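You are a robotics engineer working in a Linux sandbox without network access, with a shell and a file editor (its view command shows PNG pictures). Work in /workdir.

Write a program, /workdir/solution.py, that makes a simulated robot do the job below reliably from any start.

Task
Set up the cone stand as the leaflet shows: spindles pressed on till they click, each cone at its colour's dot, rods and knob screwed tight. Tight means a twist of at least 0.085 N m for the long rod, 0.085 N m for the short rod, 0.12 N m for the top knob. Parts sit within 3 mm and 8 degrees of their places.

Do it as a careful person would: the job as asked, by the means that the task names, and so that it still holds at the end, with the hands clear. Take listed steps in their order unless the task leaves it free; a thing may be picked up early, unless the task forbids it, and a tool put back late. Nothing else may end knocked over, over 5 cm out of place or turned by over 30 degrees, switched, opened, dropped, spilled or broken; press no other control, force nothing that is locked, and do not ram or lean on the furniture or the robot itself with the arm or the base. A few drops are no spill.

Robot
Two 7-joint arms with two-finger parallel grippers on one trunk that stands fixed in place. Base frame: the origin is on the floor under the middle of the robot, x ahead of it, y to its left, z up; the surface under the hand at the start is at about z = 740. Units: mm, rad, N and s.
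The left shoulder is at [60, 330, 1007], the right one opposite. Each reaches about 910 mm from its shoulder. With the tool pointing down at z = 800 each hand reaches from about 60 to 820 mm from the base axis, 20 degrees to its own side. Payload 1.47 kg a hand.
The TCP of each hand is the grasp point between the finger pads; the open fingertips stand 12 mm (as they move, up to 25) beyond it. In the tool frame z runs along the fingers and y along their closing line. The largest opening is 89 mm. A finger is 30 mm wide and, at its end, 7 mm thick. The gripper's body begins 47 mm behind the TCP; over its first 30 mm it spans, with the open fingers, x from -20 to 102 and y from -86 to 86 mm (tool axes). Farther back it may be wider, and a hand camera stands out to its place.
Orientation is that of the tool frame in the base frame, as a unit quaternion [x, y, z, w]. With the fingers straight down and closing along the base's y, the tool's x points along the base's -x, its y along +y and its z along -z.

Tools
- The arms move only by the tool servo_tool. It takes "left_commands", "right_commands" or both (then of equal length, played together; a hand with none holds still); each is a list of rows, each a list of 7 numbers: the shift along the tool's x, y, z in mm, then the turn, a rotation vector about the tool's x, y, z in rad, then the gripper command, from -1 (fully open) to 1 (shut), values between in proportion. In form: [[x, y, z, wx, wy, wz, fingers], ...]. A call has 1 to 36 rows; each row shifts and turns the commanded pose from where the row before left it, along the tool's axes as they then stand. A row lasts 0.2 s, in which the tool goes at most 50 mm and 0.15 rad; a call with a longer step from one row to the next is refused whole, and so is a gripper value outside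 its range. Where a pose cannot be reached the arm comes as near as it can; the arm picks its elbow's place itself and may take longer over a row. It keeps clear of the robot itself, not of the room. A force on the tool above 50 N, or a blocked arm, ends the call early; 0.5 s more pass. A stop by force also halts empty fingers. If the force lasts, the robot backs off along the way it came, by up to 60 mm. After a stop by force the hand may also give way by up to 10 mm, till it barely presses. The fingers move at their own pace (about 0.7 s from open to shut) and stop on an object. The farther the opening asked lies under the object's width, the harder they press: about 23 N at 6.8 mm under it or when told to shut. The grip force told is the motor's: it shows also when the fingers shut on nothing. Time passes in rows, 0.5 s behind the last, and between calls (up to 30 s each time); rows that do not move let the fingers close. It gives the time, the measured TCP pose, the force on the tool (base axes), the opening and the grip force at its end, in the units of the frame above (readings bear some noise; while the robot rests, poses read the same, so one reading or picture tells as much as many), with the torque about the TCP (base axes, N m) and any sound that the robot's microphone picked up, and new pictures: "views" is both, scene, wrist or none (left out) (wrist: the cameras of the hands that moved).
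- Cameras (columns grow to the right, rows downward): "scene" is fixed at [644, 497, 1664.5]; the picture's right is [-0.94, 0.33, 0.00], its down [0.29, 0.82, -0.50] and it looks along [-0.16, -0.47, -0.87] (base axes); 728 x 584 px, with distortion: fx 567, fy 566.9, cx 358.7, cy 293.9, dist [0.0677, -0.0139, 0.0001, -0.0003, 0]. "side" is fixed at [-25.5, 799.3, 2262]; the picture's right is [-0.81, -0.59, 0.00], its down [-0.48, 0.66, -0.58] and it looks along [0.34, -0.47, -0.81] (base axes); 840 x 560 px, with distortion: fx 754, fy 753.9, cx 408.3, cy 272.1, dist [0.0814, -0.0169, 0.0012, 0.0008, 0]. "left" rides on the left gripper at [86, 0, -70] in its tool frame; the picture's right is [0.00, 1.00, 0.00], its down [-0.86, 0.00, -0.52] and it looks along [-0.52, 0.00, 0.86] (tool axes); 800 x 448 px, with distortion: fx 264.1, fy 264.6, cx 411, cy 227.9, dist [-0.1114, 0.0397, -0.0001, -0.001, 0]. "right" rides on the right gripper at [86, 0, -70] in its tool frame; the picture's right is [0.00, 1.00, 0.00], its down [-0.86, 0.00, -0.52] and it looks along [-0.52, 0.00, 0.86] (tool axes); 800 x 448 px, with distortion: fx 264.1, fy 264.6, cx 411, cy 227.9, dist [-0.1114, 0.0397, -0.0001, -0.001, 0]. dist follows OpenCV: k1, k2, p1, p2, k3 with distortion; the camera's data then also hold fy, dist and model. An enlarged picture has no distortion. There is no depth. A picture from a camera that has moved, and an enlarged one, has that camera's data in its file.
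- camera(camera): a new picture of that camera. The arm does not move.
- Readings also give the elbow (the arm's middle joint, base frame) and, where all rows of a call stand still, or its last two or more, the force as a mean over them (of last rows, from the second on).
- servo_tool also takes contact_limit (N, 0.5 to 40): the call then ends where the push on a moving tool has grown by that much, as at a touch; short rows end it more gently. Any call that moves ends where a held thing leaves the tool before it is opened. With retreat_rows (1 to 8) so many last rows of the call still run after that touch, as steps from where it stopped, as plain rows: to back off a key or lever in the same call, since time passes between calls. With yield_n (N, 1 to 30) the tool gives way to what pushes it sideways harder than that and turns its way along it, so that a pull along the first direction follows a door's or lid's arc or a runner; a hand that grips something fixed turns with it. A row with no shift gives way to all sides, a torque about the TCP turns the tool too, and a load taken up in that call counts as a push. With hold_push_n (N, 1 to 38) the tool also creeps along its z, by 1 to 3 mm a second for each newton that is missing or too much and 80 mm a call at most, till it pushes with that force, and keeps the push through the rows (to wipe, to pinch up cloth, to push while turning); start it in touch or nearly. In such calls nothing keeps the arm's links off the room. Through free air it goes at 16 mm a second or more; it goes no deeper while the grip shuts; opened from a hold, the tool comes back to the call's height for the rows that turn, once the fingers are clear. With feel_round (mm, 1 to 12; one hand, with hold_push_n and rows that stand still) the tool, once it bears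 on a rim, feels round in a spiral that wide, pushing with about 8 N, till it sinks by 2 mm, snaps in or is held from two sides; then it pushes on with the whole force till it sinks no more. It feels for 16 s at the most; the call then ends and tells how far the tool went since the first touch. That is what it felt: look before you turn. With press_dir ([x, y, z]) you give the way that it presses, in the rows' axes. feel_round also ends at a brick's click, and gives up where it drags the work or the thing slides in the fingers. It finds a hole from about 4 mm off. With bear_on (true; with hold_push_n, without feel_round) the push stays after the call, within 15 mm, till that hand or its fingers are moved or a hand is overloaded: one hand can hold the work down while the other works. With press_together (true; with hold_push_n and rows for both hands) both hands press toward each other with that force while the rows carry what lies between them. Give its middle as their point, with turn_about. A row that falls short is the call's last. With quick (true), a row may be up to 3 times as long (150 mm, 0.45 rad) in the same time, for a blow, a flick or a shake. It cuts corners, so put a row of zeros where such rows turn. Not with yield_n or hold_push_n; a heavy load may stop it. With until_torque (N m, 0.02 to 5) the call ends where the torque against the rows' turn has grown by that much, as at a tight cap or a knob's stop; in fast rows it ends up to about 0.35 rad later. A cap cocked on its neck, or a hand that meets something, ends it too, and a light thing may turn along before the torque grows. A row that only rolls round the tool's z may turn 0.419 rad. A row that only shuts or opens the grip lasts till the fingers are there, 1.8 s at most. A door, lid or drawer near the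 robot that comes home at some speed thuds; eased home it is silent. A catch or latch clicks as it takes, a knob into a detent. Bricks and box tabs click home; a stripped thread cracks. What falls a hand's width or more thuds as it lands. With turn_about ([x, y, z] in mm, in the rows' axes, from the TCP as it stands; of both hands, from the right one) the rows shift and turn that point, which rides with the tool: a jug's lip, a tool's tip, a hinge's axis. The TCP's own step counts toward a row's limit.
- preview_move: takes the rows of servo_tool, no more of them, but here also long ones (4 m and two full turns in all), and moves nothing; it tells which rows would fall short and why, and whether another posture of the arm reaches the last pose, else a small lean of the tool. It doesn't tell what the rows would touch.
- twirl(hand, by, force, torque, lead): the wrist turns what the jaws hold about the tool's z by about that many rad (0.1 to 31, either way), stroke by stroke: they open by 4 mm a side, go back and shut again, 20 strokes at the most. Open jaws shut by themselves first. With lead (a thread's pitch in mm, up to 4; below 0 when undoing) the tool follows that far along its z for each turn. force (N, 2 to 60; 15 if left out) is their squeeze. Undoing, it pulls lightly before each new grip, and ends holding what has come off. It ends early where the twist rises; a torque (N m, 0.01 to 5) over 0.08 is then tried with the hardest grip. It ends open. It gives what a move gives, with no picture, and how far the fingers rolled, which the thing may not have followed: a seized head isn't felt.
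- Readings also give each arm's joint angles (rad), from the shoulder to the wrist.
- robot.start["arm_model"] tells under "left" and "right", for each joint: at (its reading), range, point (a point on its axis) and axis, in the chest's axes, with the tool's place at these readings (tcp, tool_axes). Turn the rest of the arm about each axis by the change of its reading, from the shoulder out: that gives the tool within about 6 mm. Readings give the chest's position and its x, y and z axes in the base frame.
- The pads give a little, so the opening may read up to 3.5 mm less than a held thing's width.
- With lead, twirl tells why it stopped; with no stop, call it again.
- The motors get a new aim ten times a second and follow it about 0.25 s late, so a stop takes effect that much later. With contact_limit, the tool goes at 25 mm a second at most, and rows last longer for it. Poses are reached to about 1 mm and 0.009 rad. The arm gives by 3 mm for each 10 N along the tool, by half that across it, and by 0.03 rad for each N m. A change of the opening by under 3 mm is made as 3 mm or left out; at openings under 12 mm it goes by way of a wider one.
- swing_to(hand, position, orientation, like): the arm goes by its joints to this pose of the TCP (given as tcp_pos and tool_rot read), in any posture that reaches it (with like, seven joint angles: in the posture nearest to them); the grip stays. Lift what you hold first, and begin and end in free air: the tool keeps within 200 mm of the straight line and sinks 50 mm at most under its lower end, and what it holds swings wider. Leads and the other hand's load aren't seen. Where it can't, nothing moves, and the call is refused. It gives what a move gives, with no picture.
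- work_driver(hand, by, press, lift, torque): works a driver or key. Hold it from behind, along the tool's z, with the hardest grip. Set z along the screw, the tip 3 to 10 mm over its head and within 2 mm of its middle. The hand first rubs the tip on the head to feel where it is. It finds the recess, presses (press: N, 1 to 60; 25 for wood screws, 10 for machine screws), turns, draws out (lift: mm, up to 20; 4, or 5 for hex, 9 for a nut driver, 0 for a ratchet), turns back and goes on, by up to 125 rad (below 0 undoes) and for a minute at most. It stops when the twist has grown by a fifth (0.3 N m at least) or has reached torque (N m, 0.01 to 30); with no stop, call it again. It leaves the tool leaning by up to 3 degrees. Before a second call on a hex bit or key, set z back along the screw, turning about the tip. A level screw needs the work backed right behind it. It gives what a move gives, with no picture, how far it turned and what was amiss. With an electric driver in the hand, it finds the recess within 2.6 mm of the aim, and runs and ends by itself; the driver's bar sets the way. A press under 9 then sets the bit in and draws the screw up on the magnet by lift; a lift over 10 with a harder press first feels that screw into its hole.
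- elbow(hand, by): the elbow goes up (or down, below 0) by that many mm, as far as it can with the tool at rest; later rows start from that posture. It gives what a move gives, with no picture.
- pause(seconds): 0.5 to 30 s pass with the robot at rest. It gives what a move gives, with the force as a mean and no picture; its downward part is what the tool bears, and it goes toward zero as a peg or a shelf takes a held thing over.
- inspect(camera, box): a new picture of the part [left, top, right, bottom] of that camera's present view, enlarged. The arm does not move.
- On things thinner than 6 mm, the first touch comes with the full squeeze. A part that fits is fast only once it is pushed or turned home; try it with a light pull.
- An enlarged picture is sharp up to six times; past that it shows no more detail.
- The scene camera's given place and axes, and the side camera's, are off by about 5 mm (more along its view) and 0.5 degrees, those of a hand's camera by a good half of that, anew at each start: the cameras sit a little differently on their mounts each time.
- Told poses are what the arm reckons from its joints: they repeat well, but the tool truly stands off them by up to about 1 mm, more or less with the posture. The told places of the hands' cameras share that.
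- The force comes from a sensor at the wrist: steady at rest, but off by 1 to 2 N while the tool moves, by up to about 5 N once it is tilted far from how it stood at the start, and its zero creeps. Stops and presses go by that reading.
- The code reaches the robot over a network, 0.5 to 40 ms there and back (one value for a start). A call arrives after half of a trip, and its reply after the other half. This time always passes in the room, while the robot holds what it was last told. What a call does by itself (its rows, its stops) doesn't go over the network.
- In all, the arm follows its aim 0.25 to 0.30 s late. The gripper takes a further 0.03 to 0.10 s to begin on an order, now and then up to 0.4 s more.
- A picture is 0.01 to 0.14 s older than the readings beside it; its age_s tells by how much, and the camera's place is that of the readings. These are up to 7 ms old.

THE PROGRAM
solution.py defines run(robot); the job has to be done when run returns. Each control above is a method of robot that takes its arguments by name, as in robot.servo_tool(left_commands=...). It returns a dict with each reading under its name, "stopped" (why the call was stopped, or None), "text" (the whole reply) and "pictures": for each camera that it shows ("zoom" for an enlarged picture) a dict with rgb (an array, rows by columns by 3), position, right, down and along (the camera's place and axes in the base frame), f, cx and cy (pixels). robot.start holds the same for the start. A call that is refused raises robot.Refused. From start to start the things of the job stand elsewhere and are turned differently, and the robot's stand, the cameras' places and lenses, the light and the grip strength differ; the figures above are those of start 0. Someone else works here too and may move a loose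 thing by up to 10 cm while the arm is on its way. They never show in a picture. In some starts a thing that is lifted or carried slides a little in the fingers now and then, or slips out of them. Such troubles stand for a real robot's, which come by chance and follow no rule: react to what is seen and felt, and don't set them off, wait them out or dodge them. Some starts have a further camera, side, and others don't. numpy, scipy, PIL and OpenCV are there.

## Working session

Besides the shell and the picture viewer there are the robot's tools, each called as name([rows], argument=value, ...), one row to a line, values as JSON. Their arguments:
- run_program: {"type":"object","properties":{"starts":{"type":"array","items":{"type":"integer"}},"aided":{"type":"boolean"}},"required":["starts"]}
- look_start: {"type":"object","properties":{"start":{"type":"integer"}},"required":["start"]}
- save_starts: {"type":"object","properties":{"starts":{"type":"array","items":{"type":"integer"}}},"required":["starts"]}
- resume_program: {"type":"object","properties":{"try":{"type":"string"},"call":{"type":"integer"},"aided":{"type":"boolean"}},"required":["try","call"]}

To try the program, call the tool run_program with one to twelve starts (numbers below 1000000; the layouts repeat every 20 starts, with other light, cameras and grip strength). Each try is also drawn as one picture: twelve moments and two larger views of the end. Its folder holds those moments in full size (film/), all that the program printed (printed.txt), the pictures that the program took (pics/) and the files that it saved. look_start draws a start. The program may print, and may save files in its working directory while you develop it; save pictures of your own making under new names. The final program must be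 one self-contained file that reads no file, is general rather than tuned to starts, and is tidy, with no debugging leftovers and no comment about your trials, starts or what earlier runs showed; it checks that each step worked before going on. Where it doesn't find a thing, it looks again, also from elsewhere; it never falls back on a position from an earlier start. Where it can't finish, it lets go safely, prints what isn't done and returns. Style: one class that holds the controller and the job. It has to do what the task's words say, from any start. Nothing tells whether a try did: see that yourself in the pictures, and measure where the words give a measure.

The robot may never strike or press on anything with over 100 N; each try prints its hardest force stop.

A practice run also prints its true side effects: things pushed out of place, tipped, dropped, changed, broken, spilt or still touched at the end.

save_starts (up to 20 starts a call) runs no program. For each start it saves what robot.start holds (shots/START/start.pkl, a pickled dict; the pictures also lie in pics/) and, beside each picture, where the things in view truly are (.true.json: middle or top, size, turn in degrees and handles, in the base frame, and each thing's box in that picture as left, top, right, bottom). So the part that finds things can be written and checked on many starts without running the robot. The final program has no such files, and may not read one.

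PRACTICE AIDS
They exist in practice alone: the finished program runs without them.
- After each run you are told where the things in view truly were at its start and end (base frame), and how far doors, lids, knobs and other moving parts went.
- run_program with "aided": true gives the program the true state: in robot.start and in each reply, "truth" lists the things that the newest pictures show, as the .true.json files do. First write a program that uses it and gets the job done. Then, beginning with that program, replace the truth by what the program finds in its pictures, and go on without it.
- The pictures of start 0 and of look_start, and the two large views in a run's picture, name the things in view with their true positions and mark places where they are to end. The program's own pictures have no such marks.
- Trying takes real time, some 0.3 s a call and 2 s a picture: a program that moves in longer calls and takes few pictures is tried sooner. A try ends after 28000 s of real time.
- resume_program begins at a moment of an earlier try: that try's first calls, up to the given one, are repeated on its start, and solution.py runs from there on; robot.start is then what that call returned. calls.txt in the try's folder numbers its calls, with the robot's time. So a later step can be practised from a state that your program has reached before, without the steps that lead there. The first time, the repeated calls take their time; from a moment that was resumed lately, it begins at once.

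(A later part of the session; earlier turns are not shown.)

```bash
cd /workdir; sed -n 315,398p src/a_vision.py; cat src/b_arm.py
```

```text
        return np.zeros(len(shifts))
    some = np.linspace(0, len(points) - 1, min(most, len(points))).astype(int)
    _, normals = image_normals(view, points[some], tangents[some])
    maps = edge_maps(view, tolerance * view.f / (50 * round(np.linalg.norm(thing.foot - view.eye) / 50 + 0.5)))
    way = np.round(np.arctan2(normals[:, 1], normals[:, 0]) * 8 / np.pi).astype(np.int32) % 8
    a = ((points[some] - view.eye) @ view.matrix.T).astype(np.float32)
    b = (shifts @ view.matrix.T).astype(np.float32)
    depth = np.maximum(a[:, 2] + b[:, 2:], 1)
    columns = np.clip((a[:, 0] + b[:, :1]) / depth + 0.5, 0, maps.shape[2] - 1).astype(np.int32)
    rows = np.clip((a[:, 1] + b[:, 1:2]) / depth + 0.5, 0, maps.shape[1] - 1).astype(np.int32)
    return maps.ravel().take((way * maps.shape[1] + rows) * maps.shape[2] + columns).mean(axis=1) / 255


def grid(half, step, first=(1, 0, 0), second=(0, 1, 0)):
    ticks = np.arange(-round(half / step), round(half / step) + 1) * step
    return (ticks[:, None, None] * np.array(first) + ticks[None, :, None] * np.array(second)).reshape(-1, 3).astype(float)


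def edge_offsets(view, thing, reach):
    """Contour points in sight, their plane normals, and how far (mm) the nearest clear edge is from each."""
    points, tangents = contour(thing, view.eye)
    pixels, normals = image_normals(view, points, tangents)
    seen = in_sight(view, pixels, 3)
    total = len(points)
    points, tangents, pixels, normals = points[seen], tangents[seen], pixels[seen], normals[seen]
    if len(points) < 6:
        return points[:0], points[:0], np.zeros(0), np.zeros(0), total
    if view.smooth is None:
        view.smooth = np.sqrt(view.rgb.astype(np.float32) + 12) * 22
    planes = unit(np.cross(tangents, points - view.eye))
    scale = ((project(view, points + 0.1 * planes) - pixels) * normals).sum(axis=1) * 10
    span = max(2.0, reach * np.median(abs(scale)))
    steps = np.arange(-span - 4, span + 4.1, 0.5)
    line = pixels[:, None] + normals[:, None] * steps[:, None]
    profile = sum(sample(view.smooth, line + k * normals[:, None, ::-1] * [1, -1]) for k in (-1.5, 0, 1.5)) / 3
    slope = np.sqrt(((gaussian_filter1d(profile, 1.6, axis=1, order=1) * 2) ** 2).mean(axis=2))
    peak = (slope >= np.roll(slope, 1, 1)) & (slope > np.roll(slope, -1, 1)) & (abs(steps) <= span)
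    clear = slope ** 2 / (slope ** 2 + 3.0 ** 2) * peak
    i, j = np.arange(len(points)), (clear * np.exp(-(steps / span) ** 2)).argmax(axis=1)
    a, b, c = slope[i, j - 1], slope[i, j], slope[i, j + 1]
    offsets = steps[j] + 0.25 * np.clip((a - c) / np.minimum(a - 2 * b + c, -1e-6), -1, 1)
    return points, planes, offsets / scale, clear[i, j], total


def refine(views, thing, slack=(9, 9, 9), lean=0.3, reaches=(1.6, 1.1, 0.8, 0.6, 0.5)):
    """Fits a thing to the edges in some views, within about `slack` (mm) and `lean` (rad) of its given pose."""
    stiff = np.diag(0.5 / np.r_[slack, lean, lean, 1.0 if thing.kind == "plate" else lean] ** 2)
    change = np.zeros(6)
    for reach in reaches:
        centre = middle(thing)
        points, planes, offsets, clear = (np.concatenate(column) for column in
                                          zip(*[edge_offsets(view, thing, reach)[:4] for view in views]))
        rows = np.c_[planes, np.cross(points - centre, planes)]
        step = np.zeros(6)
        for _ in range(4):
            weights = clear / (1 + ((offsets - rows @ step) / (reach * 0.4)) ** 2)
            step = np.linalg.solve(rows.T * weights @ rows + stiff, rows.T * weights @ offsets - stiff @ change)
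        change += step
        if thing.kind == "plate":
            thing = moved(thing, foot=thing.foot + step[:3], yaw=thing.yaw + step[5])
        else:
            spin = turn(step[3:])
            thing = moved(thing, foot=centre + step[:3] + spin @ (thing.foot - centre), axis=spin @ thing.axis)
    return moved(thing, score=min(support(view, thing) for view in views))


def support(view, thing):
    """The share of a thing's contour that lies on clear edges."""
    allowed = 0.45 + 0.5 * np.linalg.norm(thing.foot - view.eye) / view.f
    _, _, offsets, clear, total = edge_offsets(view, thing, 1.3 * allowed)
    return float((np.minimum(clear / 0.4, 1) * (abs(offsets) < allowed)).sum() / max(len(clear), 0.6 * total, 1))


def best_fit(views, guesses, shifts, tolerance):
    """The best of some guessed poses, each tried at many shifts."""
    fits = []
    for guess in guesses:
        scores = np.mean([match(view, guess, shifts, tolerance) for view in views], axis=0)
        fits.append(moved(guess, foot=guess.foot + shifts[scores.argmax()], score=scores.max()))
    return max(fits, key=lambda fit: fit.score)


def search_plate(view, plate, half, yaws):
    """The plate within some distance and turn of where it was thought to be."""


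# ---------------------------------------------------------------- the arms

SIDES = {"left": 1, "right": -1}
OTHER = {"left": "right", "right": "left"}
FULL_OPENING = 88.7
CAMERA_PLACE = np.array([86.0, 0, -70])
CAMERA_AXES = np.array([[0, 1, 0], [-0.8549, 0, -0.5188], [-0.5188, 0, 0.8549]])
SIGHT = np.array([-np.sin(16 * DEG), 0, np.cos(16 * DEG)])
ARM_SPAN, WRIST_LENGTH, WRIST_OFFSET = 648.8, 247.0, 76.0


def shoulder(hand):
    return np.array([60.0, 330.0 * SIDES[hand], 1007.0])


def tool_down(yaw, lean=0.0):
    """Fingers down, the camera looking toward `yaw`; a lean swings the fingers that way too."""
    return turn(UP * yaw) @ turn([0, -lean, 0]) @ np.diag([-1.0, 1, -1])


def tip_length(opening):
    """How far the fingertips stand beyond the TCP."""
    return np.sqrt(55.0 ** 2 - (opening / 2 - 8.15) ** 2) - 29.7


def neutral_frame(hand, position, z):
    """The tool's axes with the last joint about in the middle of its range."""
    out = unit((position - 150 * z - shoulder(hand)) * [1, 1, 0]) + 0.4 * UP
    x = unit(out - (out @ z) * z)
    return np.c_[x, np.cross(z, x), z]


def roll_of(hand, position, axes):
    """About how far the last joint is from its middle; the arm's own side has more room."""
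    x = neutral_frame(hand, position, axes[:, 2]).T @ axes[:, 0]
    bias = SIDES[hand] * 15 * DEG
    return wrapped(np.arctan2(x[1], x[0]) - bias) + bias


def spare_reach(hand, position, axes):
    z = axes[:, 2]
    span = position - WRIST_LENGTH * z - shoulder(hand)
    return ARM_SPAN - np.hypot(span @ z, np.linalg.norm(span - (span @ z) * z) - WRIST_OFFSET)


def gripper_boxes(opening):
    """The gripper as boxes (low corner, high corner) in the tool frame."""
    tip, half = tip_length(opening), opening / 2
    boxes = [((-20, -38, -80), (20, 38, -47)), ((-38, -42, -250), (38, 42, -80)), ((-62, -26, -135), (-30, 26, -80))]
    for width, inner, outer, low, high in ((15, 0, 7, 0, 16), (15, 0, 13, 16, 36), (13, 3, 22, 36, 48), (13, 0, 36, 48, 72)):
        boxes += [((-width, half + inner, tip - high), (width, half + outer, tip - low)),
                  ((-width, -half - outer, tip - high), (width, -half - inner, tip - low))]
    return np.array(boxes + [((30, -8, -135), (72, 8, -78)), ((70, -16, -100), (106, 16, -53))], float)


def box_corners(boxes):
    picks = np.array(np.meshgrid([0, 1], [0, 1], [0, 1])).reshape(3, -1).T
    return boxes[:, picks, np.arange(3)]


def hand_surface(position, axes, opening):
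    """Points all over a gripper."""
    shares = np.array(list(product(np.linspace(0, 1, 4), np.linspace(0, 1, 4), np.linspace(0, 1, 7))))
    points = [low + shares * (high - low) for low, high in gripper_boxes(opening)]
    return position + np.vstack(points) @ axes.T


def clearance(position, axes, opening, hold, cloud):
    """How near (up to 30 mm) the gripper, and any part in it, comes to the points of a cloud."""
    boxes = gripper_boxes(opening)
    if hold is None:
        cloud = cloud[cloud[:, 2] > position[2] + (box_corners(boxes) @ axes[2]).min() - 1]
    local = (cloud - position) @ axes
    local = local[(abs(local - [20, 0, -45]) < [150, 125, 240]).all(axis=1)]
    gaps = np.maximum(np.maximum(boxes[:, 0] - local[:, None], local[:, None] - boxes[:, 1]), 0)
    room = np.sqrt((gaps ** 2).sum(axis=2).min(initial=900))
    if hold is not None:
        room = min(room, distance_to(hold, local).min(initial=30))
        if hold.kind == "ring":
            height = (local - hold.foot) @ hold.axis
            outward = np.linalg.norm(local - point_on(hold, height), axis=1) - RING_RADIUS - RING_WIRE
            room = min(room, np.hypot(np.maximum(outward, 0), height).min(initial=30))
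    return float(room)


def strain(hand, position, axes):
    """How awkward a pose is for an arm; infinite where it won't do."""
    spare, roll = spare_reach(hand, position, axes), abs(roll_of(hand, position, axes))
    inward = np.linalg.norm((position - WRIST_LENGTH * axes[:, 2] - shoulder(hand))[:2])
    if spare < 4 or roll > 2.65 or inward < 150 or SIDES[hand] * position[1] < -240:
        return np.inf
    return max(0, 30 - spare) / 10 + 0.15 * roll ** 2 + max(0, 280 - inward) / 40


def squeeze(room):
    """The cost of passing an obstacle that closely."""
    return max(0, 14 - room) / 4 + 20 * (room < 2.5)


def stop_pose(hand, stop):
    """A stop on a route is a position, the fingers' direction and the wrist's roll."""
    position, z, roll = stop
    return position, neutral_frame(hand, position, z) @ turn(UP * roll)


def stops_along(route, step):
    """Stops at most `step` apart along a route's straight legs; a radian counts as 110 mm."""
    stops = []
    for (a, a_z, a_roll), (b, b_z, b_roll) in zip(route, route[1:]):
        tilt = turn_vector(swing(a_z, b_z))
        count = int(np.ceil(max(np.linalg.norm(b - a), 110 * (abs(b_roll - a_roll) + np.linalg.norm(tilt))) / step - 0.005))
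        stops += [(a + w * (b - a), turn(w * tilt) @ a_z, a_roll + w * (b_roll - a_roll)) for w in np.arange(1, count + 1) / max(count, 1)]
    return stops


def raised(hand, stop, height):
    """A stop lifted to some height, and drawn in toward the shoulder as far as the arm's reach demands."""
    position = np.r_[stop[0][:2], max(height, stop[0][2])]
    inward = unit((shoulder(hand) - position) * [1, 1, 0])
    for _ in range(40):
        if position[2] == stop[0][2] or spare_reach(hand, *stop_pose(hand, (position, *stop[1:]))) > 6:
            break
        position = position + 8 * inward
    return (position, *stop[1:])


def routes(hand, start, goal, lowest, detours):
    """Ways from stop to stop that cross at some height or above it, the shortest first."""
    found = [[start, goal]] if np.linalg.norm((goal[0] - start[0])[:2]) < 60 or min(start[0][2], goal[0][2]) >= lowest else []
    halfway = (unit(start[1] + goal[1]), (start[2] + goal[2]) / 2)
    for height in max(lowest, min(start[0][2], goal[0][2])) + np.array([0, 30, 60, 100, 140, 190, 250]):
        for detour in [[]] + [[raised(hand, (np.r_[spot[:2], 0], *halfway), height)] for spot in detours]:
            found.append([start, raised(hand, start, height), *detour, raised(hand, goal, height), goal])
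    return sorted(found, key=lambda route: sum(np.linalg.norm(b[0] - a[0]) for a, b in zip(route, route[1:])))


def vantage(hand, target, eye, yaw):
    """The tool's pose that puts its camera at an eye point, or as near as it can, looking at a target."""
    outward = (eye - shoulder(hand)) * [1, 1, 0]
    eye = eye + unit(outward) * max(0, 400 - np.linalg.norm(outward))
    for _ in range(40):
        axes = swing(tool_down(yaw) @ SIGHT, unit(target - eye)) @ tool_down(yaw)
        position = eye - axes @ CAMERA_PLACE
        if spare_reach(hand, position, axes) > 20:
            break
        eye = eye - 15 * unit(outward)
    return position, axes


# ---------------------------------------------------------------- grasps

# tips: how far above its foot the fingertips hold a part from its top end; width: the part's width there;
# room: the opening that clears it; cover: how much of its foot end the fingers may hide to pass it to the other hand.
GRIPS = {
    "spindle": Record(tips=32, width=8, room=24, cover=19),
    "pad": Record(tips=1.5, width=50, room=66, cover=0),
    "holder": Record(tips=16, width=29.5, room=46, cover=12),
    "long rod": Record(tips=70, width=18, room=36, cover=55),
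    "short rod": Record(tips=38, width=18, room=36, cover=33),
    "cone": Record(tips=60, width=38.5, room=58, cover=42),
    "ring": Record(tips=6, width=22, room=40, cover=0),
    "knob": Record(tips=2.5, width=28, room=46, cover=6),
}
FINGER_HALF = 15.0
SPINS = np.arange(0, 360, 10) * DEG


def grasp(tip, axes, width, room):
    """A grasp, given by where the middle of the fingertips' edge comes to be once they shut."""
    return Record(position=tip - axes[:, 2] * tip_length(width), axes=axes, width=width, room=room)


def top_grasp(thing, spin, lean, tips=0.0):
    """From the part's top end, as it is fitted; the fingers may lean in their own plane for reach."""
    grip = GRIPS[thing.kind]
    axes = frame_about(thing.axis) @ tool_down(spin, lean)
    aside = 7.0 if lean and grip.tips < 8 else 0.0
    height = max(tips, grip.tips, 1.5 + (FINGER_HALF - aside) * abs(np.sin(lean)))
    return grasp(point_on(thing, height) + axes[:, 0] * aside, axes, grip.width, grip.room)


def foot_grasp(thing, spin, lean):
    """From the foot end of a part that stands upside down."""
    cover = GRIPS[thing.kind].cover
    width = 2 * radius_at(thing.kind, 1.0)
    return grasp(point_on(thing, cover), frame_about(-thing.axis) @ tool_down(spin, lean), width, width + 18)


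def side_grasp(thing, floor, way, pitch, rock, back, lift):
    """Across the foot end of a lying part; None where the fingertips can't get below its axis."""
    along = way * unit(thing.axis * [1, 1, 0])
    axes = np.c_[along, np.cross(along, UP), -UP] @ turn([rock, 0, 0]) @ turn([0, pitch, 0])
    cover = GRIPS[thing.kind].cover - back
    width = 2 * radius_at(thing.kind, np.linspace(max(cover - 2 * FINGER_HALF, 1), cover, 9)).max()
    centre = point_on(thing, cover - FINGER_HALF)
    centre[2] = max(centre[2], floor + width / 2)
    slant = FINGER_HALF * abs(np.sin(pitch)) + (width / 2 + 10) * abs(np.sin(rock))
    depth = min(centre[2] - floor - 1.5 - slant, 12) - lift
    return grasp(centre - axes[:, 2] * depth / axes[2, 2], axes, width, width + 14) if depth > 2 else None


def hover_over(thing, grip):
    """The place above a grasp from which the fingertips clear the part and the camera sees it well."""
    return grip.position + UP * (surface(thing)[:, 2].max() + 62 - grip.position[2])


def hold_of(thing, position, axes):
    """A part as the fingers hold it: in the tool's frame, and centred between them."""
    hold = carried(thing, -axes.T @ position, axes.T)
    return moved(hold, foot=hold.foot * [1, 0, 1], axis=unit(hold.axis * [1, 0, 1]), cover=(), buried=-1.0)


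def upright_pose(hold, foot, spin):
    """The tool's pose that stands a held part with its foot at some place."""
    axes = turn(UP * spin) @ swing(tool_down(0) @ hold.axis, UP) @ tool_down(0)
    return foot - axes @ hold.foot, axes


def sighting_pose(position, axes, height):
    """Above a pose and a little behind it, so that the camera sees past a held part."""
    return position + UP * (height + 22) - 28 * unit(axes[:, 0] * [1, 1, 0]), axes


# ---------------------------------------------------------------- the steps

# seat: the height of a part's foot over the plate; mate: what it goes onto, and that thing's seat;
# twist (N m): how tight it is screwed.
FITS = {
    "spindle": Record(seat=0, mate="stud", mate_seat=0, twist=0),
    "pad": Record(seat=0, mate="spindle", mate_seat=0, twist=0),
    "holder": Record(seat=12, mate="spindle", mate_seat=0, twist=0),
    "long rod": Record(seat=0, mate="centre stud", mate_seat=0, twist=0.12),
    "short rod": Record(seat=95, mate="long rod", mate_seat=0, twist=0.12),
    "cone": Record(seat=9, mate="holder", mate_seat=12, twist=0),
    "ring": Record(seat=157.8, mate="short rod", mate_seat=95, twist=0),
    "knob": Record(seat=175.8, mate="short rod", mate_seat=95, twist=0.15),
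}
AT_CORNERS = ("spindle", "pad", "holder", "cone")


def entry_of(kind):
    """How far above its seat a part first meets what it goes onto."""
    fit = FITS[kind]
    return (SHAPES["spindle"].length if kind == "cone" else fit.mate_seat + SHAPES[fit.mate].length) - fit.seat


class Mishap(Exception):
    """A step went wrong in a way that a fresh look may put right."""
```

```bash
cd /workdir; cat src/c_base.py
```

```text
class ConeStand:
    """The controller and the job."""

    def __init__(self, robot):
        self.robot = robot
        self.now = dict(robot.start)
        self.lens = {hand: robot.start["pictures"][hand] for hand in SIDES}
        self.fix = {hand: np.zeros(6) for hand in SIDES}
        self.white = {hand: np.full(3, 220.0) for hand in SIDES}
        self.jaws = {hand: -1.0 for hand in SIDES}
        self.aim = {hand: self.pose(hand) for hand in SIDES}
        self.holds = {hand: None for hand in SIDES}
        self.world = Record(plate=part("plate", [560, 0, 740 + PLATE_THICK], yaw=0.0), trays=[], walls=[], loose=[], mistaken=[])
        self.steps = []

    # ------------------------------------------------------------ moving

    def call(self, tool, **arguments):
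        reply = getattr(self.robot, tool)(**arguments)
        self.now.update(reply)
        return reply

    def pose(self, hand):
        return np.array(self.now[hand + "_tcp_pos"], float), Rotation.from_quat(self.now[hand + "_tool_rot"]).as_matrix()

    def opening(self, hand):
        return self.now[hand + "_opening"]

    def roll(self, hand):
        return -SIDES[hand] * self.now[hand + "_joint angles"][6]

    def in_hand(self, hand):
        return carried(self.holds[hand], *self.pose(hand))

    def check_holds(self):
        for hand, hold in self.holds.items():
            if hold and self.opening(hand) < max(FULL_OPENING * (1 - self.jaws[hand]) / 2 + 1, 0.4 * hold.width):
                self.holds[hand] = None
                raise Mishap(f"the {hold.kind} slipped out of the fingers")

    def still(self, hand, count):
        return [[0.0] * 6 + [self.jaws[hand]] for _ in range(count)]

    def servo(self, hand, rows, **options):
        for first in range(0, len(rows), 36):
            batch = rows[first:first + 36]
            reply = self.call("servo_tool", views="none", **{hand + "_commands": batch}, **options)
            self.follow_aim(hand, batch, bool(reply["stopped"]) or "hold_push_n" in options)
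            self.check_holds()
            if reply["stopped"]:
                break
        return reply

    def follow_aim(self, hand, rows, broken_off):
        """Keeps track of the commanded pose, which the tool only follows to within its joints' play."""
        position, axes = self.aim[hand]
        path = [(position, axes)]
        for row in rows:
            position, axes = position + axes @ row[:3], axes @ turn(row[3:6])
            path.append((position, axes))
        told, told_axes = self.pose(hand)
        if broken_off:
            position, axes = min(path, key=lambda p: np.linalg.norm(p[0] - told) + 200 * np.linalg.norm(p[1] - told_axes))
            way = path[-1][0] - path[0][0]
            way = unit(way) if np.linalg.norm(way) > 0.1 else axes[:, 2]
            position = position + way * (way @ (told - position))
        off, off_turn = told - position, turn_vector(told_axes @ axes.T)
        share = 0.3 if np.linalg.norm(path[-1][0] - path[0][0]) > 25 else 0.0
        self.aim[hand] = (position + off * (1 if np.linalg.norm(off) > 3 else share),
                          turn(off_turn * (1 if np.linalg.norm(off_turn) > 0.02 else share / 3)) @ axes)

    def move(self, hand, position, axes=None, step=30.0, **options):
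        """A short, straight move."""
        start, start_axes = self.aim[hand]
        shift = start_axes.T @ (position - start)
        rotation = np.zeros(3) if axes is None else turn_vector(start_axes.T @ axes)
        count = int(max(np.linalg.norm(shift) / step, np.linalg.norm(rotation) / 0.14)) + 1
        rows = [[*map(float, np.r_[shift @ turn(rotation * i / count), rotation] / count), self.jaws[hand]] for i in range(count)]
        return self.servo(hand, rows, **options)

    def shift(self, hand, by, **options):
        return self.move(hand, self.aim[hand][0] + by, **options)

    def move_exactly(self, hand, position, axes):
        self.move(hand, position, axes)
        for _ in range(2):
            told, told_axes = self.pose(hand)
            if np.linalg.norm(position - told) > 0.25 or np.linalg.norm(axes - told_axes) > 0.006:
                self.shift(hand, position - told, axes=axes @ told_axes.T @ self.aim[hand][1])

    def swing_arm(self, hand, stop):
        """A move by the joints that keeps the elbow up."""
        position, axes = stop_pose(hand, stop)
        joints = self.now[hand + "_joint angles"]
        wrist = position - WRIST_LENGTH * stop[1] - shoulder(hand)
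        like = [-SIDES[hand] * np.arctan2(wrist[1], wrist[0]), joints[1], 0, joints[3], 0, joints[5], -SIDES[hand] * stop[2]]
        try:
            self.call("swing_to", hand=hand, position=position.tolist(), like=[float(a) for a in like],
                      orientation=Rotation.from_matrix(axes).as_quat().tolist())
            self.aim[hand] = self.pose(hand)
            self.check_holds()
        except self.robot.Refused:
            self.move(hand, position, axes)

    def obstacles(self, hand, but=None):
        """Points on all that a hand might run into, the other hand included."""
        world, plate = self.world, self.world.plate
        clouds = [surface(thing) for thing in world.loose + parts_on(plate) if thing is not but]
        clouds += [rim_of(tray, margin, 80)[0] for tray in world.trays for margin in (0, RIM_WIDTH)]
        clouds += [on_plate(plate, grid(PLATE_HALF, 9)), on_plate(plate, np.vstack([CORNERS * STUD_OFFSET + 8 * UP, 10 * UP]))]
        for wall in world.walls:
            line = np.vstack([np.linspace(a, b, int(np.linalg.norm(b - a) / 12) + 2) for a, b in zip(wall, np.roll(wall, 1, 0))])
            clouds += [np.c_[line, np.full(len(line), plate.foot[2] + height)] for height in np.arange(0, 300, 15)]
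        other = OTHER[hand]
        return np.vstack(clouds + [hand_surface(*self.pose(other), self.opening(other))])

    def travel(self, hand, position, axes):
        """Goes to a pose by the shortest way that keeps clear of everything."""
        here, here_axes = self.pose(hand)
        cloud, hold, opening = self.obstacles(hand), self.holds[hand], self.opening(hand)
        start = (here, here_axes[:, 2], self.roll(hand) + wrapped(roll_of(hand, here, here_axes) - self.roll(hand)))
        goal = (position, axes[:, 2], roll_of(hand, position, axes))
        ends = [(stop[0], clearance(*stop_pose(hand, stop), opening, hold, cloud) - 1) for stop in (start, goal)]

        def margin(stop):
            pose = stop_pose(hand, stop)
            needed = min(16, *(room + 0.15 * np.linalg.norm(stop[0] - end) for end, room in ends))
            return min(clearance(*pose, opening, hold, cloud) - needed, spare_reach(hand, *pose) + 3)

        line = np.linspace(here, position, 12)[:, :2]
        tops = [surface(thing)[:, 2].max() for thing in self.world.loose
                if np.linalg.norm(line - thing.foot[:2], axis=1).min() < 190]
        hanging = max(30, hold.foot[2] if hold else 0)
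        centre = self.world.plate.foot
        detours = [centre + 150 * heading(a * DEG) for a in (90, 135, 180, 225, 270)] + [(here + position) / 2 - [130, 0, 0]]
        best = (-np.inf, None)
        for route in routes(hand, start, goal, max(tops + [centre[2]]) + 16 + hanging, detours):
            worst = np.inf
            for stop in stops_along(route, 14):
                worst = min(worst, margin(stop))
                if worst <= best[0]:
                    break
            best = max(best, (worst, route), key=lambda option: option[0])
            if worst >= 0:
                break
        for stop in stops_along(best[1], 150):
            self.swing_arm(hand, stop)
        self.call("pause", seconds=0.5)
        self.aim[hand] = self.pose(hand)
        if np.linalg.norm(self.pose(hand)[0] - position) > 10:
            raise Mishap("the arm didn't get where it was sent")

    def park(self, hand):
        place = np.array([400.0, 370.0 * SIDES[hand], 1060.0])
        if np.linalg.norm(self.pose(hand)[0] - place) > 10:
            self.travel(hand, place, tool_down(np.pi))

    def set_jaws(self, hand, opening):
        self.jaws[hand] = float(np.clip(1 - 2 * opening / FULL_OPENING, -1, 1))
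        self.servo(hand, self.still(hand, 1))

    def let_go(self, hand, opening):
        self.holds[hand] = None
        self.set_jaws(hand, opening)

    # ------------------------------------------------------------ looking

    def look(self, hand, points, margin=12):
        """An enlarged picture of some points, from where the hand now is."""
        position, axes = self.pose(hand)
        lens = self.lens[hand]
        size = np.array(lens["rgb"].shape[1::-1])
        q = ((np.reshape(points, (-1, 3)) - position) @ axes - CAMERA_PLACE) @ CAMERA_AXES.T
        flat = np.clip(q[:, :2] / np.maximum(q[:, 2:], 1), -1.5, 1.5)
        square = (flat ** 2).sum(axis=1, keepdims=True)
        pixels = flat * (1 + lens["dist"][0] * square + lens["dist"][1] * square ** 2) * lens["f"] + [lens["cx"], lens["cy"]]
        half = size / 2 * np.clip(((np.ptp(pixels, axis=0) + 2 * margin) / size).max(), 1 / 5.5, 1)
        centre = np.clip((pixels.min(axis=0) + pixels.max(axis=0)) / 2, half, size - half)
        box = [float(v) for v in np.r_[centre - half, centre + half]]
        return self.view_of(hand, self.call("inspect", camera=hand, box=box)["pictures"]["zoom"], self.opening(hand), self.fix[hand])

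    def view_of(self, hand, picture, opening, fix):
        """A hand camera's picture, with the tool's pose and the pixels that its own gripper covers."""
        view = make_view(picture, fix)
        view.white = self.white[hand]
        view.axes = Rotation.from_matrix(np.c_[picture["right"], picture["down"], picture["along"]] @ CAMERA_AXES).as_matrix()
        view.position = picture["position"] - view.axes @ CAMERA_PLACE
        view.blind = np.zeros(view.rgb.shape[:2], np.uint8)
        for corners in box_corners(gripper_boxes(opening)[np.r_[0, 3:11]]):
            pixels = np.clip(project(view, view.position + corners @ view.axes.T), -3e4, 3e4)
            cv2.fillConvexPoly(view.blind, cv2.convexHull(pixels.astype(np.int32)), 1)
        return view
```

```bash
cd /workdir; cat src/d_job.py
```

```text
    def look_at(self, hand, thing, margin=10):
        return self.look(hand, (surface(thing)[:, None] + margin * CORNERS).reshape(-1, 3), 0)

    def go_to_see(self, hand, target, eye, yaw=np.pi):
        """Takes a hand's camera to an eye point, or higher where something is in the way."""
        self.park(OTHER[hand])
        cloud = self.obstacles(hand)
        poses = [vantage(hand, target, eye + UP * lift, yaw) for lift in range(0, 160, 20)]
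        clear = (pose for pose in poses if clearance(*pose, self.opening(hand), self.holds[hand], cloud) > 20)
        self.travel(hand, *next(clear, poses[-1]))

    def wide_view(self, hand):
        """The part of the camera's picture that the fingers leave free."""
        rows, columns = self.lens[hand]["rgb"].shape[:2]
        left = float(np.clip(self.lens[hand]["cx"] - 0.306 * columns, 0, 0.388 * columns))
        picture = self.call("inspect", camera=hand, box=[left, 0.0, left + 0.612 * columns, 0.612 * rows])["pictures"]["zoom"]
        return self.view_of(hand, picture, self.opening(hand), self.fix[hand])

    def find_plate(self, hand):
        """Looks for the plate from above where it was, then from further places."""
        plate = self.world.plate
        for dx, dy in ((0, 0), (-90, 130), (-90, -130), (60, 0)):
            target = plate.foot + [dx, dy, 0]
            self.go_to_see(hand, target, target + [-20, 40 * SIDES[hand], 375])
            view = self.wide_view(hand)
            found = search_plate(view, plate, 260, np.arange(-45, 45, 5) * DEG)
            if found.score > 0.7:
                self.world.plate = refine([view], found, slack=(3, 3, 0.01), lean=0.001)
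                return
        raise Mishap("the plate isn't in sight")

    def calibrate(self, hand):
        """Finds how a hand's camera sits on its mount from views of the plate. Gives those views."""
        side = SIDES[hand]
        for _ in range(3):
            centre, views = self.world.plate.foot, []
            for dx, dy, yaw in ((-170, 0, 20), (-20, 20, 50), (-30, -140, 90), (70, 0, 180), (-80, 40, 180), (-30, 150, 270)):
                self.go_to_see(hand, centre, centre + [dx, dy * side, 240], yaw * side * DEG)
                views.append(self.look(hand, centre + 100 * CORNERS, 0))
            fix, plate, misfit = mounting_error(views, self.world.plate)
            if misfit < 0.7:
                views = [self.view_of(hand, view.picture, self.opening(hand), fix) for view in views]
                whites = [colour_at(view, on_plate(plate, grid(60, 15))) for view in views]
                self.white[hand] = np.median([white for white in whites if white is not None], axis=0)
                self.fix[hand], self.world.plate = fix, plate
                return [moved(view, white=self.white[hand]) for view in views]
            self.find_plate(hand)
        raise Mishap(f"the {hand} camera can't be calibrated")

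    def dot_colours(self, views):
        """The colour of the dot at each of the plate's corners."""
        places = on_plate(self.world.plate, CORNERS * DOT_OFFSET)
        seen = [[colour_name(200 * shade(view, rgb)) for view in views for rgb in [colour_at(view, place + circle(4, 8)[0])]
                 if rgb is not None] for place in places]
        return max(permutations(COLOURS), key=lambda order: sum(names.count(name) for names, name in zip(seen, order)))

    def survey(self):
        """Looks over the whole table and notes the trays, the leaflet and every loose part."""
        world, views = self.world, []
        for hand, side in SIDES.items():
            for dx, eye_dx, dy in ((170, 70, 130), (170, 70, 340), (40, 40, 360), (40, 40, 150),
                                   (-90, -70, 130), (-90, -70, 340), (-220, -170, 360), (-220, -170, 150)):
                self.go_to_see(hand, world.plate.foot + [dx, dy * side, -10], world.plate.foot + [eye_dx, dy * side, 320])
                views.append(self.wide_view(hand))
        world.trays, world.walls = find_trays_and_leaflet(views, world.plate)
        wanted = {kind: sum(step.kind == kind for step in self.steps) for kind in SURE}
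        world.loose = find_parts(views, world, floor_cells(world, world.plate.foot, 600), wanted)

    # ------------------------------------------------------------ planning

    def seat_of(self, step):
        return on_plate(self.world.plate, step.foot)

    def plan_seating(self, hand, hold, step):
        """The cost of the best way to hold a part over its seat, and the tool's spin about the upright for that."""
        cloud, seat, entry = self.obstacles(hand), self.seat_of(step), entry_of(step.kind)
        spins = SPINS
        if hold.spoke.any():
            has, wants = upright_pose(hold, seat, 0)[1] @ hold.spoke, turn(UP * self.world.plate.yaw) @ step.spoke
            spins = np.arctan2(wants[1], wants[0]) - np.arctan2(has[1], has[0]) + np.arange(3) * 2 * np.pi / 3

        def cost(spin):
            pose = upright_pose(hold, seat, spin)
            sighting = sighting_pose(*pose, entry)
            effort = max(strain(hand, *pose), strain(hand, pose[0] + UP * (entry + 14), pose[1]), strain(hand, *sighting))
            if effort == np.inf:
                return effort
            return (effort + squeeze(clearance(*pose, GRIPS[step.kind].room, None, cloud))
                    + squeeze(clearance(*sighting, GRIPS[step.kind].width, hold, cloud) - 4))

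        return min((cost(spin), spin) for spin in spins)

    def plan_pick(self, hand, thing, lean):
        """The cost of the best grasp of a loose part, and a function that gives that grasp from the part's pose."""
        cloud = self.obstacles(hand, thing)
        if thing.axis[2] > 0.9:
            styles = [(0, partial(top_grasp, spin=spin, lean=lean)) for spin in SPINS]
        elif thing.axis[2] < -0.9:
            styles = [(-6 * tilt, partial(foot_grasp, spin=spin, lean=tilt)) for spin in SPINS for tilt in (0, -15 * DEG)]
        else:
            floor = float(floor_at(self.world, point_on(thing, np.array([0, 10.0]))).min())
            styles = [(6 * abs(pitch) + 10 * abs(rock) + back / 6 + lift / 2,
                       partial(side_grasp, floor=floor, way=way, pitch=pitch, rock=rock, back=back, lift=lift))
                      for way, pitch, rock, back, lift in product((1, -1), (0, -0.25, 0.25), (0, -0.14, 0.14), (0, 6, 10), (0, 2.5, 4.5))]

        def cost(extra, style):
            grip = style(thing)
            if grip is None:
                return np.inf
            effort = max(strain(hand, grip.position, grip.axes), strain(hand, hover_over(thing, grip), grip.axes))
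            return effort if effort == np.inf else extra + effort + squeeze(min(
                clearance(grip.position, grip.axes, opening, None, cloud) for opening in (grip.room, grip.width)))

        return min(((cost(*option), option[1]) for option in styles), key=lambda plan: plan[0])

    def plan_fetch(self, step):
        """Which hand takes which part, and how. A part that doesn't stand goes by way of the other hand."""
        things = [thing for thing in self.world.loose if (thing.kind, thing.colour) == (step.kind, step.colour)]
        if not things:
            self.world.mistaken.clear()
            raise Mishap(f"no {step.name} is in sight")
        sample_part, plans, picks = part(step.kind, np.zeros(3)), [], {}
        for hand, lean in product(SIDES, np.arange(0, -31, -10) * DEG):
            grip = top_grasp(sample_part, 0, lean)
            may_fit = lean == 0 or step.kind in AT_CORNERS
            seating = self.plan_seating(hand, hold_of(sample_part, grip.position, grip.axes), step)[0] if may_fit else np.inf
            for number, thing in enumerate(things):
                stands = thing.axis[2] > 0.9
                picker, key = (hand, (hand, number, lean)) if stands else (OTHER[hand], (hand, number))
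                if key not in picks:
                    picks[key] = self.plan_pick(picker, thing, lean)
                doubt = 30 * max(0, SURE[step.kind] - thing.score)
                plans.append(Record(cost=picks[key][0] + min(seating, 40) - 7 * lean + doubt + (not stands), hand=hand, picker=picker,
                                    thing=thing, style=picks[key][1], lean=lean, direct=seating < 40))
        plan = min(plans, key=lambda plan: plan.cost)
        if plan.cost == np.inf:
            raise Mishap(f"the {step.name} is out of reach")
        return plan

    def plan_handover(self, giver, lean):
        """The giver's pose that offers its part, top end first, and a function that gives the other hand's grasp."""
        taker, hold = OTHER[giver], self.holds[giver]
        cloud, tips = self.obstacles(giver), GRIPS[hold.kind].cover + 3
        cloud = cloud[:-len(hand_surface(*self.pose(taker), 0))]
        options = []
        for height, rise in product((930, 1000, 1070), (45 * DEG, 20 * DEG, 0)):
            axis = np.array([0, SIDES[taker] * np.cos(rise), np.sin(rise)])
            thing = part(hold.kind, [430, 0, height] - axis * 10, axis)
            styles = [partial(top_grasp, spin=spin, lean=lean, tips=tips) for spin in SPINS[::3]]
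            takes = [(strain(taker, grip.position, grip.axes), grip, style) for style in styles for grip in [style(thing)]]
            takes = [(effort + squeeze(clearance(grip.position, grip.axes, grip.room, None, cloud) - 16), grip, style)
                     for effort, grip, style in takes if effort < np.inf]
            for spin in SPINS[::3]:
                axes = frame_about(axis) @ turn(UP * spin) @ frame_about(hold.axis).T
                position = thing.foot - axes @ hold.foot
                effort = strain(giver, position, axes) + 4 * (axes[2, 2] + 1) + 4 * (1 - axis[2]) + (height - 930) / 200
                if effort == np.inf or axes[2, 2] > 0.1 or axes[1, 2] * SIDES[giver] > -0.2:
                    continue
                effort += squeeze(clearance(position, axes, hold.width, hold, cloud) - 16)
                body = hand_surface(position, axes, hold.width + 16)
                options += [(effort + more + 3 * abs(axes[:, 1] @ grip.axes[:, 1])
                             + squeeze(clearance(grip.position, grip.axes, grip.room, None, body)),
                             (position, axes), style) for more, grip, style in takes]
        if not options:
            raise Mishap(f"the {hold.kind} can't be passed on")
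        return min(options, key=lambda option: option[0])[1:]

    # ------------------------------------------------------------ taking and putting down

    def close_on(self, hand, thing, grip, away):
        """Goes in along a direction to a grasp, shuts the fingers and checks that they hold the part."""
        gap = (self.pose(hand)[0] - grip.position) @ away
        self.move_exactly(hand, grip.position + away * gap, grip.axes)
        if self.shift(hand, -away * gap, step=5, contact_limit=5)["stopped"]:
            if (self.pose(hand)[0] - grip.position) @ away > 3:
                self.shift(hand, away * gap)
                raise Mishap(f"the fingers met something beside the {thing.kind}")
        pose = self.pose(hand)
        self.set_jaws(hand, grip.width - 4.5 if thing.kind == "pad" else 0)
        if not -3.5 < self.opening(hand) - grip.width < 3:
            self.set_jaws(hand, grip.room)
            self.shift(hand, away * gap)
            raise Mishap(f"the fingers missed the {thing.kind}")
        self.holds[hand] = moved(hold_of(thing, *pose), width=self.opening(hand))

    def sight_part(self, hand, thing, play, hinge=None):
        """A part's pose from close by; from a second place too where its height isn't sure."""
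        views = [self.look_at(hand, thing)]
        if play:
            position, axes = self.pose(hand)
            cloud = self.obstacles(hand)
            places = [position + axes @ [0, y, -25] for y in (60, -60)]
            self.move(hand, max(places, key=lambda place: min(spare_reach(hand, place, axes),
                                                              clearance(place, axes, self.opening(hand), None, cloud))))
            views.append(self.look_at(hand, thing))
            self.move(hand, position)
        return settle(views, thing, play, hinge)

    def pick(self, hand, thing, style):
        grip = style(thing)
        self.park(OTHER[hand])
        self.set_jaws(hand, grip.room)
        self.travel(hand, hover_over(thing, grip), grip.axes)
        seen = self.sight_part(hand, thing, height_play(self.world, thing))
        if seen.score < SURE[thing.kind] - 0.2 or seen.colour != thing.colour:
            self.world.mistaken.append(thing)
            raise Mishap(f"the {thing.kind} isn't where it was")
        self.world.loose = [seen if other is thing else other for other in self.world.loose]
        if abs(seen.axis[2]) < 0.9:
            cost, style = self.plan_pick(hand, seen, 0)
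            if cost == np.inf:
                raise Mishap(f"the {thing.kind} can't be gripped where it lies")
            self.travel(hand, hover_over(seen, style(seen)), style(seen).axes)
        away = seen.axis if seen.axis[2] > 0.9 else UP
        self.close_on(hand, seen, style(seen), away)
        self.world.loose = [other for other in self.world.loose if other is not seen]
        self.shift(hand, away * 30, step=10)

    def hand_over(self, giver, lean):
        taker = OTHER[giver]
        pose, style = self.plan_handover(giver, lean)
        self.travel(giver, *pose)
        thing = self.in_hand(giver)
        grip = style(thing)
        self.set_jaws(taker, grip.room)
        self.travel(taker, grip.position + thing.axis * (SHAPES[thing.kind].length - GRIPS[thing.kind].tips + 35), grip.axes)
        seen = self.sight_part(taker, moved(thing, buried=GRIPS[thing.kind].cover), 2.0, self.pose(giver)[1][:, 1])
        self.check_holds()
        self.close_on(taker, seen, style(seen), seen.axis)
        self.let_go(giver, self.opening(giver) + 16)
        self.shift(giver, -70 * self.pose(giver)[1][:, 2])

    def put_down(self, hand):
        """Stands a held part on a free spot of the table or a tray, near the plate; lays it there if it's held by its foot."""
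        world, hold = self.world, self.holds[hand]
        cloud = self.obstacles(hand)
        known = cv2.convexHull(np.float32(np.vstack([on_plate(world.plate, CORNERS * PLATE_HALF)]
                                                    + [rim_of(tray, 0, 9)[0] for tray in world.trays])[:, :2]))
        stands = hold.axis[2] < -0.8
        options = []
        for spot in world.plate.foot + grid(360, 20):
            spot[2] = floor_at(world, spot)
            nearest = np.linalg.norm((cloud - spot)[cloud[:, 2] < spot[2] + 120, :2], axis=1).min()
            if cv2.pointPolygonTest(known, tuple(map(float, spot[:2])), True) < 10 or nearest < (
                    RING_RADIUS if hold.kind == "ring" else 20 if stands else SHAPES[hold.kind].length) + 12:
                continue
            for spin in SPINS[::4]:
                axes = upright_pose(hold, spot, spin)[1] if stands else tool_down(spin)
                position = upright_pose(hold, spot, spin)[0] if stands else spot - UP * min((surface(hold) @ axes[2]).min(), -26)
                cost = strain(hand, position + 30 * UP, axes) + np.linalg.norm(spot - [450, 0, spot[2]]) / 60 - min(nearest, 60) / 15
                options.append((cost, position, axes))
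        options = sorted(options, key=lambda option: option[0])[:60]
        if not options:
            raise Mishap(f"there's no room to put the {hold.kind} down")
        _, position, axes = min(options, key=lambda o: o[0] + squeeze(clearance(o[1], o[2], hold.width + 16, None, cloud)))
        self.park(OTHER[hand])
        self.travel(hand, position + 30 * UP, axes)
        self.shift(hand, -36 * UP, step=3, contact_limit=4)
        world.loose.append(moved(self.in_hand(hand), score=1.0))
        self.let_go(hand, hold.width + 16)
        self.shift(hand, UP * 60, step=15)

    def fetch(self, step):
        """Gets a part into a hand that can fit it. Gives that hand."""
        for _ in range(3):
            plan = self.plan_fetch(step)
            self.pick(plan.picker, plan.thing, plan.style)
            if plan.picker != plan.hand:
                self.hand_over(plan.picker, plan.lean)
            if plan.direct:
                return plan.hand
            self.put_down(plan.hand)
        raise Mishap(f"no hand can bring the {step.name} to its place")

    # ------------------------------------------------------------ fitting

    def sight_seat(self, hand, step):
        """Brings the held part near its seat. Gives the seat as this hand sees it, and the tool's spin."""
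        fit = FITS[step.kind]
        for _ in range(3):
            self.park(OTHER[hand])
            cost, spin = self.plan_seating(hand, self.holds[hand], step)
            if cost == np.inf:
                break
            seat = self.seat_of(step)
            self.travel(hand, *sighting_pose(*upright_pose(self.holds[hand], seat, spin), entry_of(step.kind)))
            self.look_at(hand, self.in_hand(hand))
            mate = part(fit.mate, seat + UP * (fit.mate_seat - fit.seat))
            mate.cover = [self.in_hand(hand)] + [thing for thing in parts_on(self.world.plate) if thing.kind != mate.kind
                                                 and np.linalg.norm((thing.foot - seat)[:2]) < 80]
            view = self.look_at(hand, mate, 12)
            seen = settle([view], best_fit([view], [mate], grid(6, 0.8), 0.8), 0)
            if seen.score > 0.45:
                return seat + (seen.foot - mate.foot) * [1, 1, 0], spin
            self.find_plate(OTHER[hand])
        raise Mishap(f"the place for the {step.name} isn't found")

    def rise_over(self, hand, seat):
        return self.in_hand(hand).foot[2] - seat[2]

    def press_home(self, hand, seat):
        """Presses a spindle on till it clicks; feels round for the stud if it doesn't."""
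        down = (-self.pose(hand)[1][2]).tolist()
        for options in ({"hold_push_n": 20}, {"hold_push_n": 24, "feel_round": 4}, {"hold_push_n": 32}):
            if "snap" in self.servo(hand, self.still(hand, 6), press_dir=down, **options)["text"]:
                return True
        return False

    def twist(self, hand):
        return -float(self.pose(hand)[1][:, 2] @ self.now[hand + "_ft_torque"])

    def screw_tight(self, hand, seat, twist):
        """Turns the held part stroke by stroke till it takes a twist; leaves the fingers open."""
        width = self.holds[hand].width
        self.holds[hand] = None
        for _ in range(16):
            rows = [[0, 0, 0, 0, 0, 0.4, 1.0]] * max(1, int((2.6 - self.roll(hand)) / 0.4))
            twists = []
            stopped = self.servo(hand, rows, hold_push_n=3, until_torque=0.06)["stopped"]
            while stopped and self.roll(hand) < 2.95 and max(twists, default=0) < twist and (len(twists) < 4 or max(twists[-2:]) > 0.035):
                self.servo(hand, [[0, 0, 0, 0, 0, 0.06, 1.0]] + self.still(hand, 1))
                twists.append(self.twist(hand))
            height = self.pose(hand)[0][2] + 0.3
            self.set_jaws(hand, width + 10)
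            if max(twists, default=0) >= twist:
                return True
            self.servo(hand, [[0, 0, 0, 0, 0, -0.4, self.jaws[hand]]] * int((self.roll(hand) + 2.9) / 0.4))
            axes = self.pose(hand)[1]
            self.move_exactly(hand, np.r_[seat[:2], height], swing(axes[:, 2], -UP) @ axes)
            self.set_jaws(hand, 0)
            if abs(self.opening(hand) - width) > 3:
                break
        self.set_jaws(hand, width + 10)
        return False

    def seat_part(self, hand, step):
        """Lowers the held part onto its seat, and presses or screws it home. Gives the seat."""
        fit, entry = FITS[step.kind], entry_of(step.kind)
        for attempt in range(4):
            seat, spin = self.sight_seat(hand, step)
            position, axes = upright_pose(self.holds[hand], seat, spin)
            self.move_exactly(hand, position + UP * (entry + 14), axes)
            self.shift(hand, -UP * (entry + 17), step=3, contact_limit=4)
            if step.kind == "spindle":
                if self.press_home(hand, seat):
                    return seat
            else:
                enough = entry - 2 if fit.twist else 2.5
                if self.rise_over(hand, seat) > enough:
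                    self.servo(hand, self.still(hand, 3), hold_push_n=8, feel_round=4, press_dir=(-axes[2]).tolist())
                if self.rise_over(hand, seat) <= enough:
                    if fit.twist and not self.screw_tight(hand, seat, fit.twist):
                        raise Mishap(f"the {step.name} didn't screw tight")
                    return seat
            self.move(hand, position + UP * (entry + 20), axes, step=10)
        raise Mishap(f"the {step.name} won't go on")

    def fit(self, step):
        """Fetches one part, fits it, and checks from above that it sits where it should."""
        hand = self.fetch(step)
        seat = self.seat_part(hand, step)
        grip = GRIPS[step.kind]
        self.let_go(hand, grip.room)
        self.shift(hand, UP * (SHAPES[step.kind].length - grip.tips + 20), step=12)
        placed = part(step.kind, seat, colour=step.colour)
        placed.cover = [thing for thing in parts_on(self.world.plate) if thing.kind != "pad" and 20 < np.linalg.norm((thing.foot - seat)[:2]) < 80]
        seen = settle([self.look_at(hand, placed)], placed, 0)
        if seen.score < SURE[step.kind] - 0.25 or np.linalg.norm((seen.foot - seat)[:2]) > (2.2 if step.kind == "cone" else 4):
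            raise Mishap(f"the {step.name} doesn't sit right")
        self.world.plate.parts += (step,)

    def recover(self):
        """Empties the hands and takes a fresh look at everything."""
        for hand in SIDES:
            if self.holds[hand]:
                self.put_down(hand)
        self.find_plate("right")
        self.survey()

    # ------------------------------------------------------------ the job

    def list_steps(self, colours):
        """The parts in the leaflet's order, each at its place on the plate; the farthest corners come first."""
        corners = sorted(zip(CORNERS, colours), key=lambda corner: -on_plate(self.world.plate, corner[0]) @ [1, -0.3, 0])
        for kind, fit in FITS.items():
            for corner, colour in corners if kind in AT_CORNERS else [(np.zeros(3), None)]:
                name = f"{kind} for the {colour} corner" if colour else kind
                self.steps.append(part(kind, corner * STUD_OFFSET + UP * fit.seat, name=name, colour=colour if kind == "cone" else None))
        front = sum(corner for corner, colour in corners if colour in ("yellow", "red"))
        self.steps[-2].spoke = turn(UP * 3 * DEG) @ unit(front)

    def work(self):
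        self.find_plate("left")
        self.list_steps(self.dot_colours(self.calibrate("left") + self.calibrate("right")))
        self.survey()
        mishaps = 0
        while self.steps:
            try:
                if mishaps:
                    self.recover()
                self.fit(self.steps[0])
                self.steps.pop(0)
                mishaps = 0
            except Mishap as mishap:
                print(f"Trouble: {mishap}.")
                mishaps += 1
                if mishaps > 3:
                    raise

    def run(self):
        try:
            self.work()
        except Mishap:
            print("Not done:", ", ".join(step.name for step in self.steps) or "anything")
        for hand in SIDES:
            self.park(hand)


def run(robot):
    ConeStand(robot).run()
```

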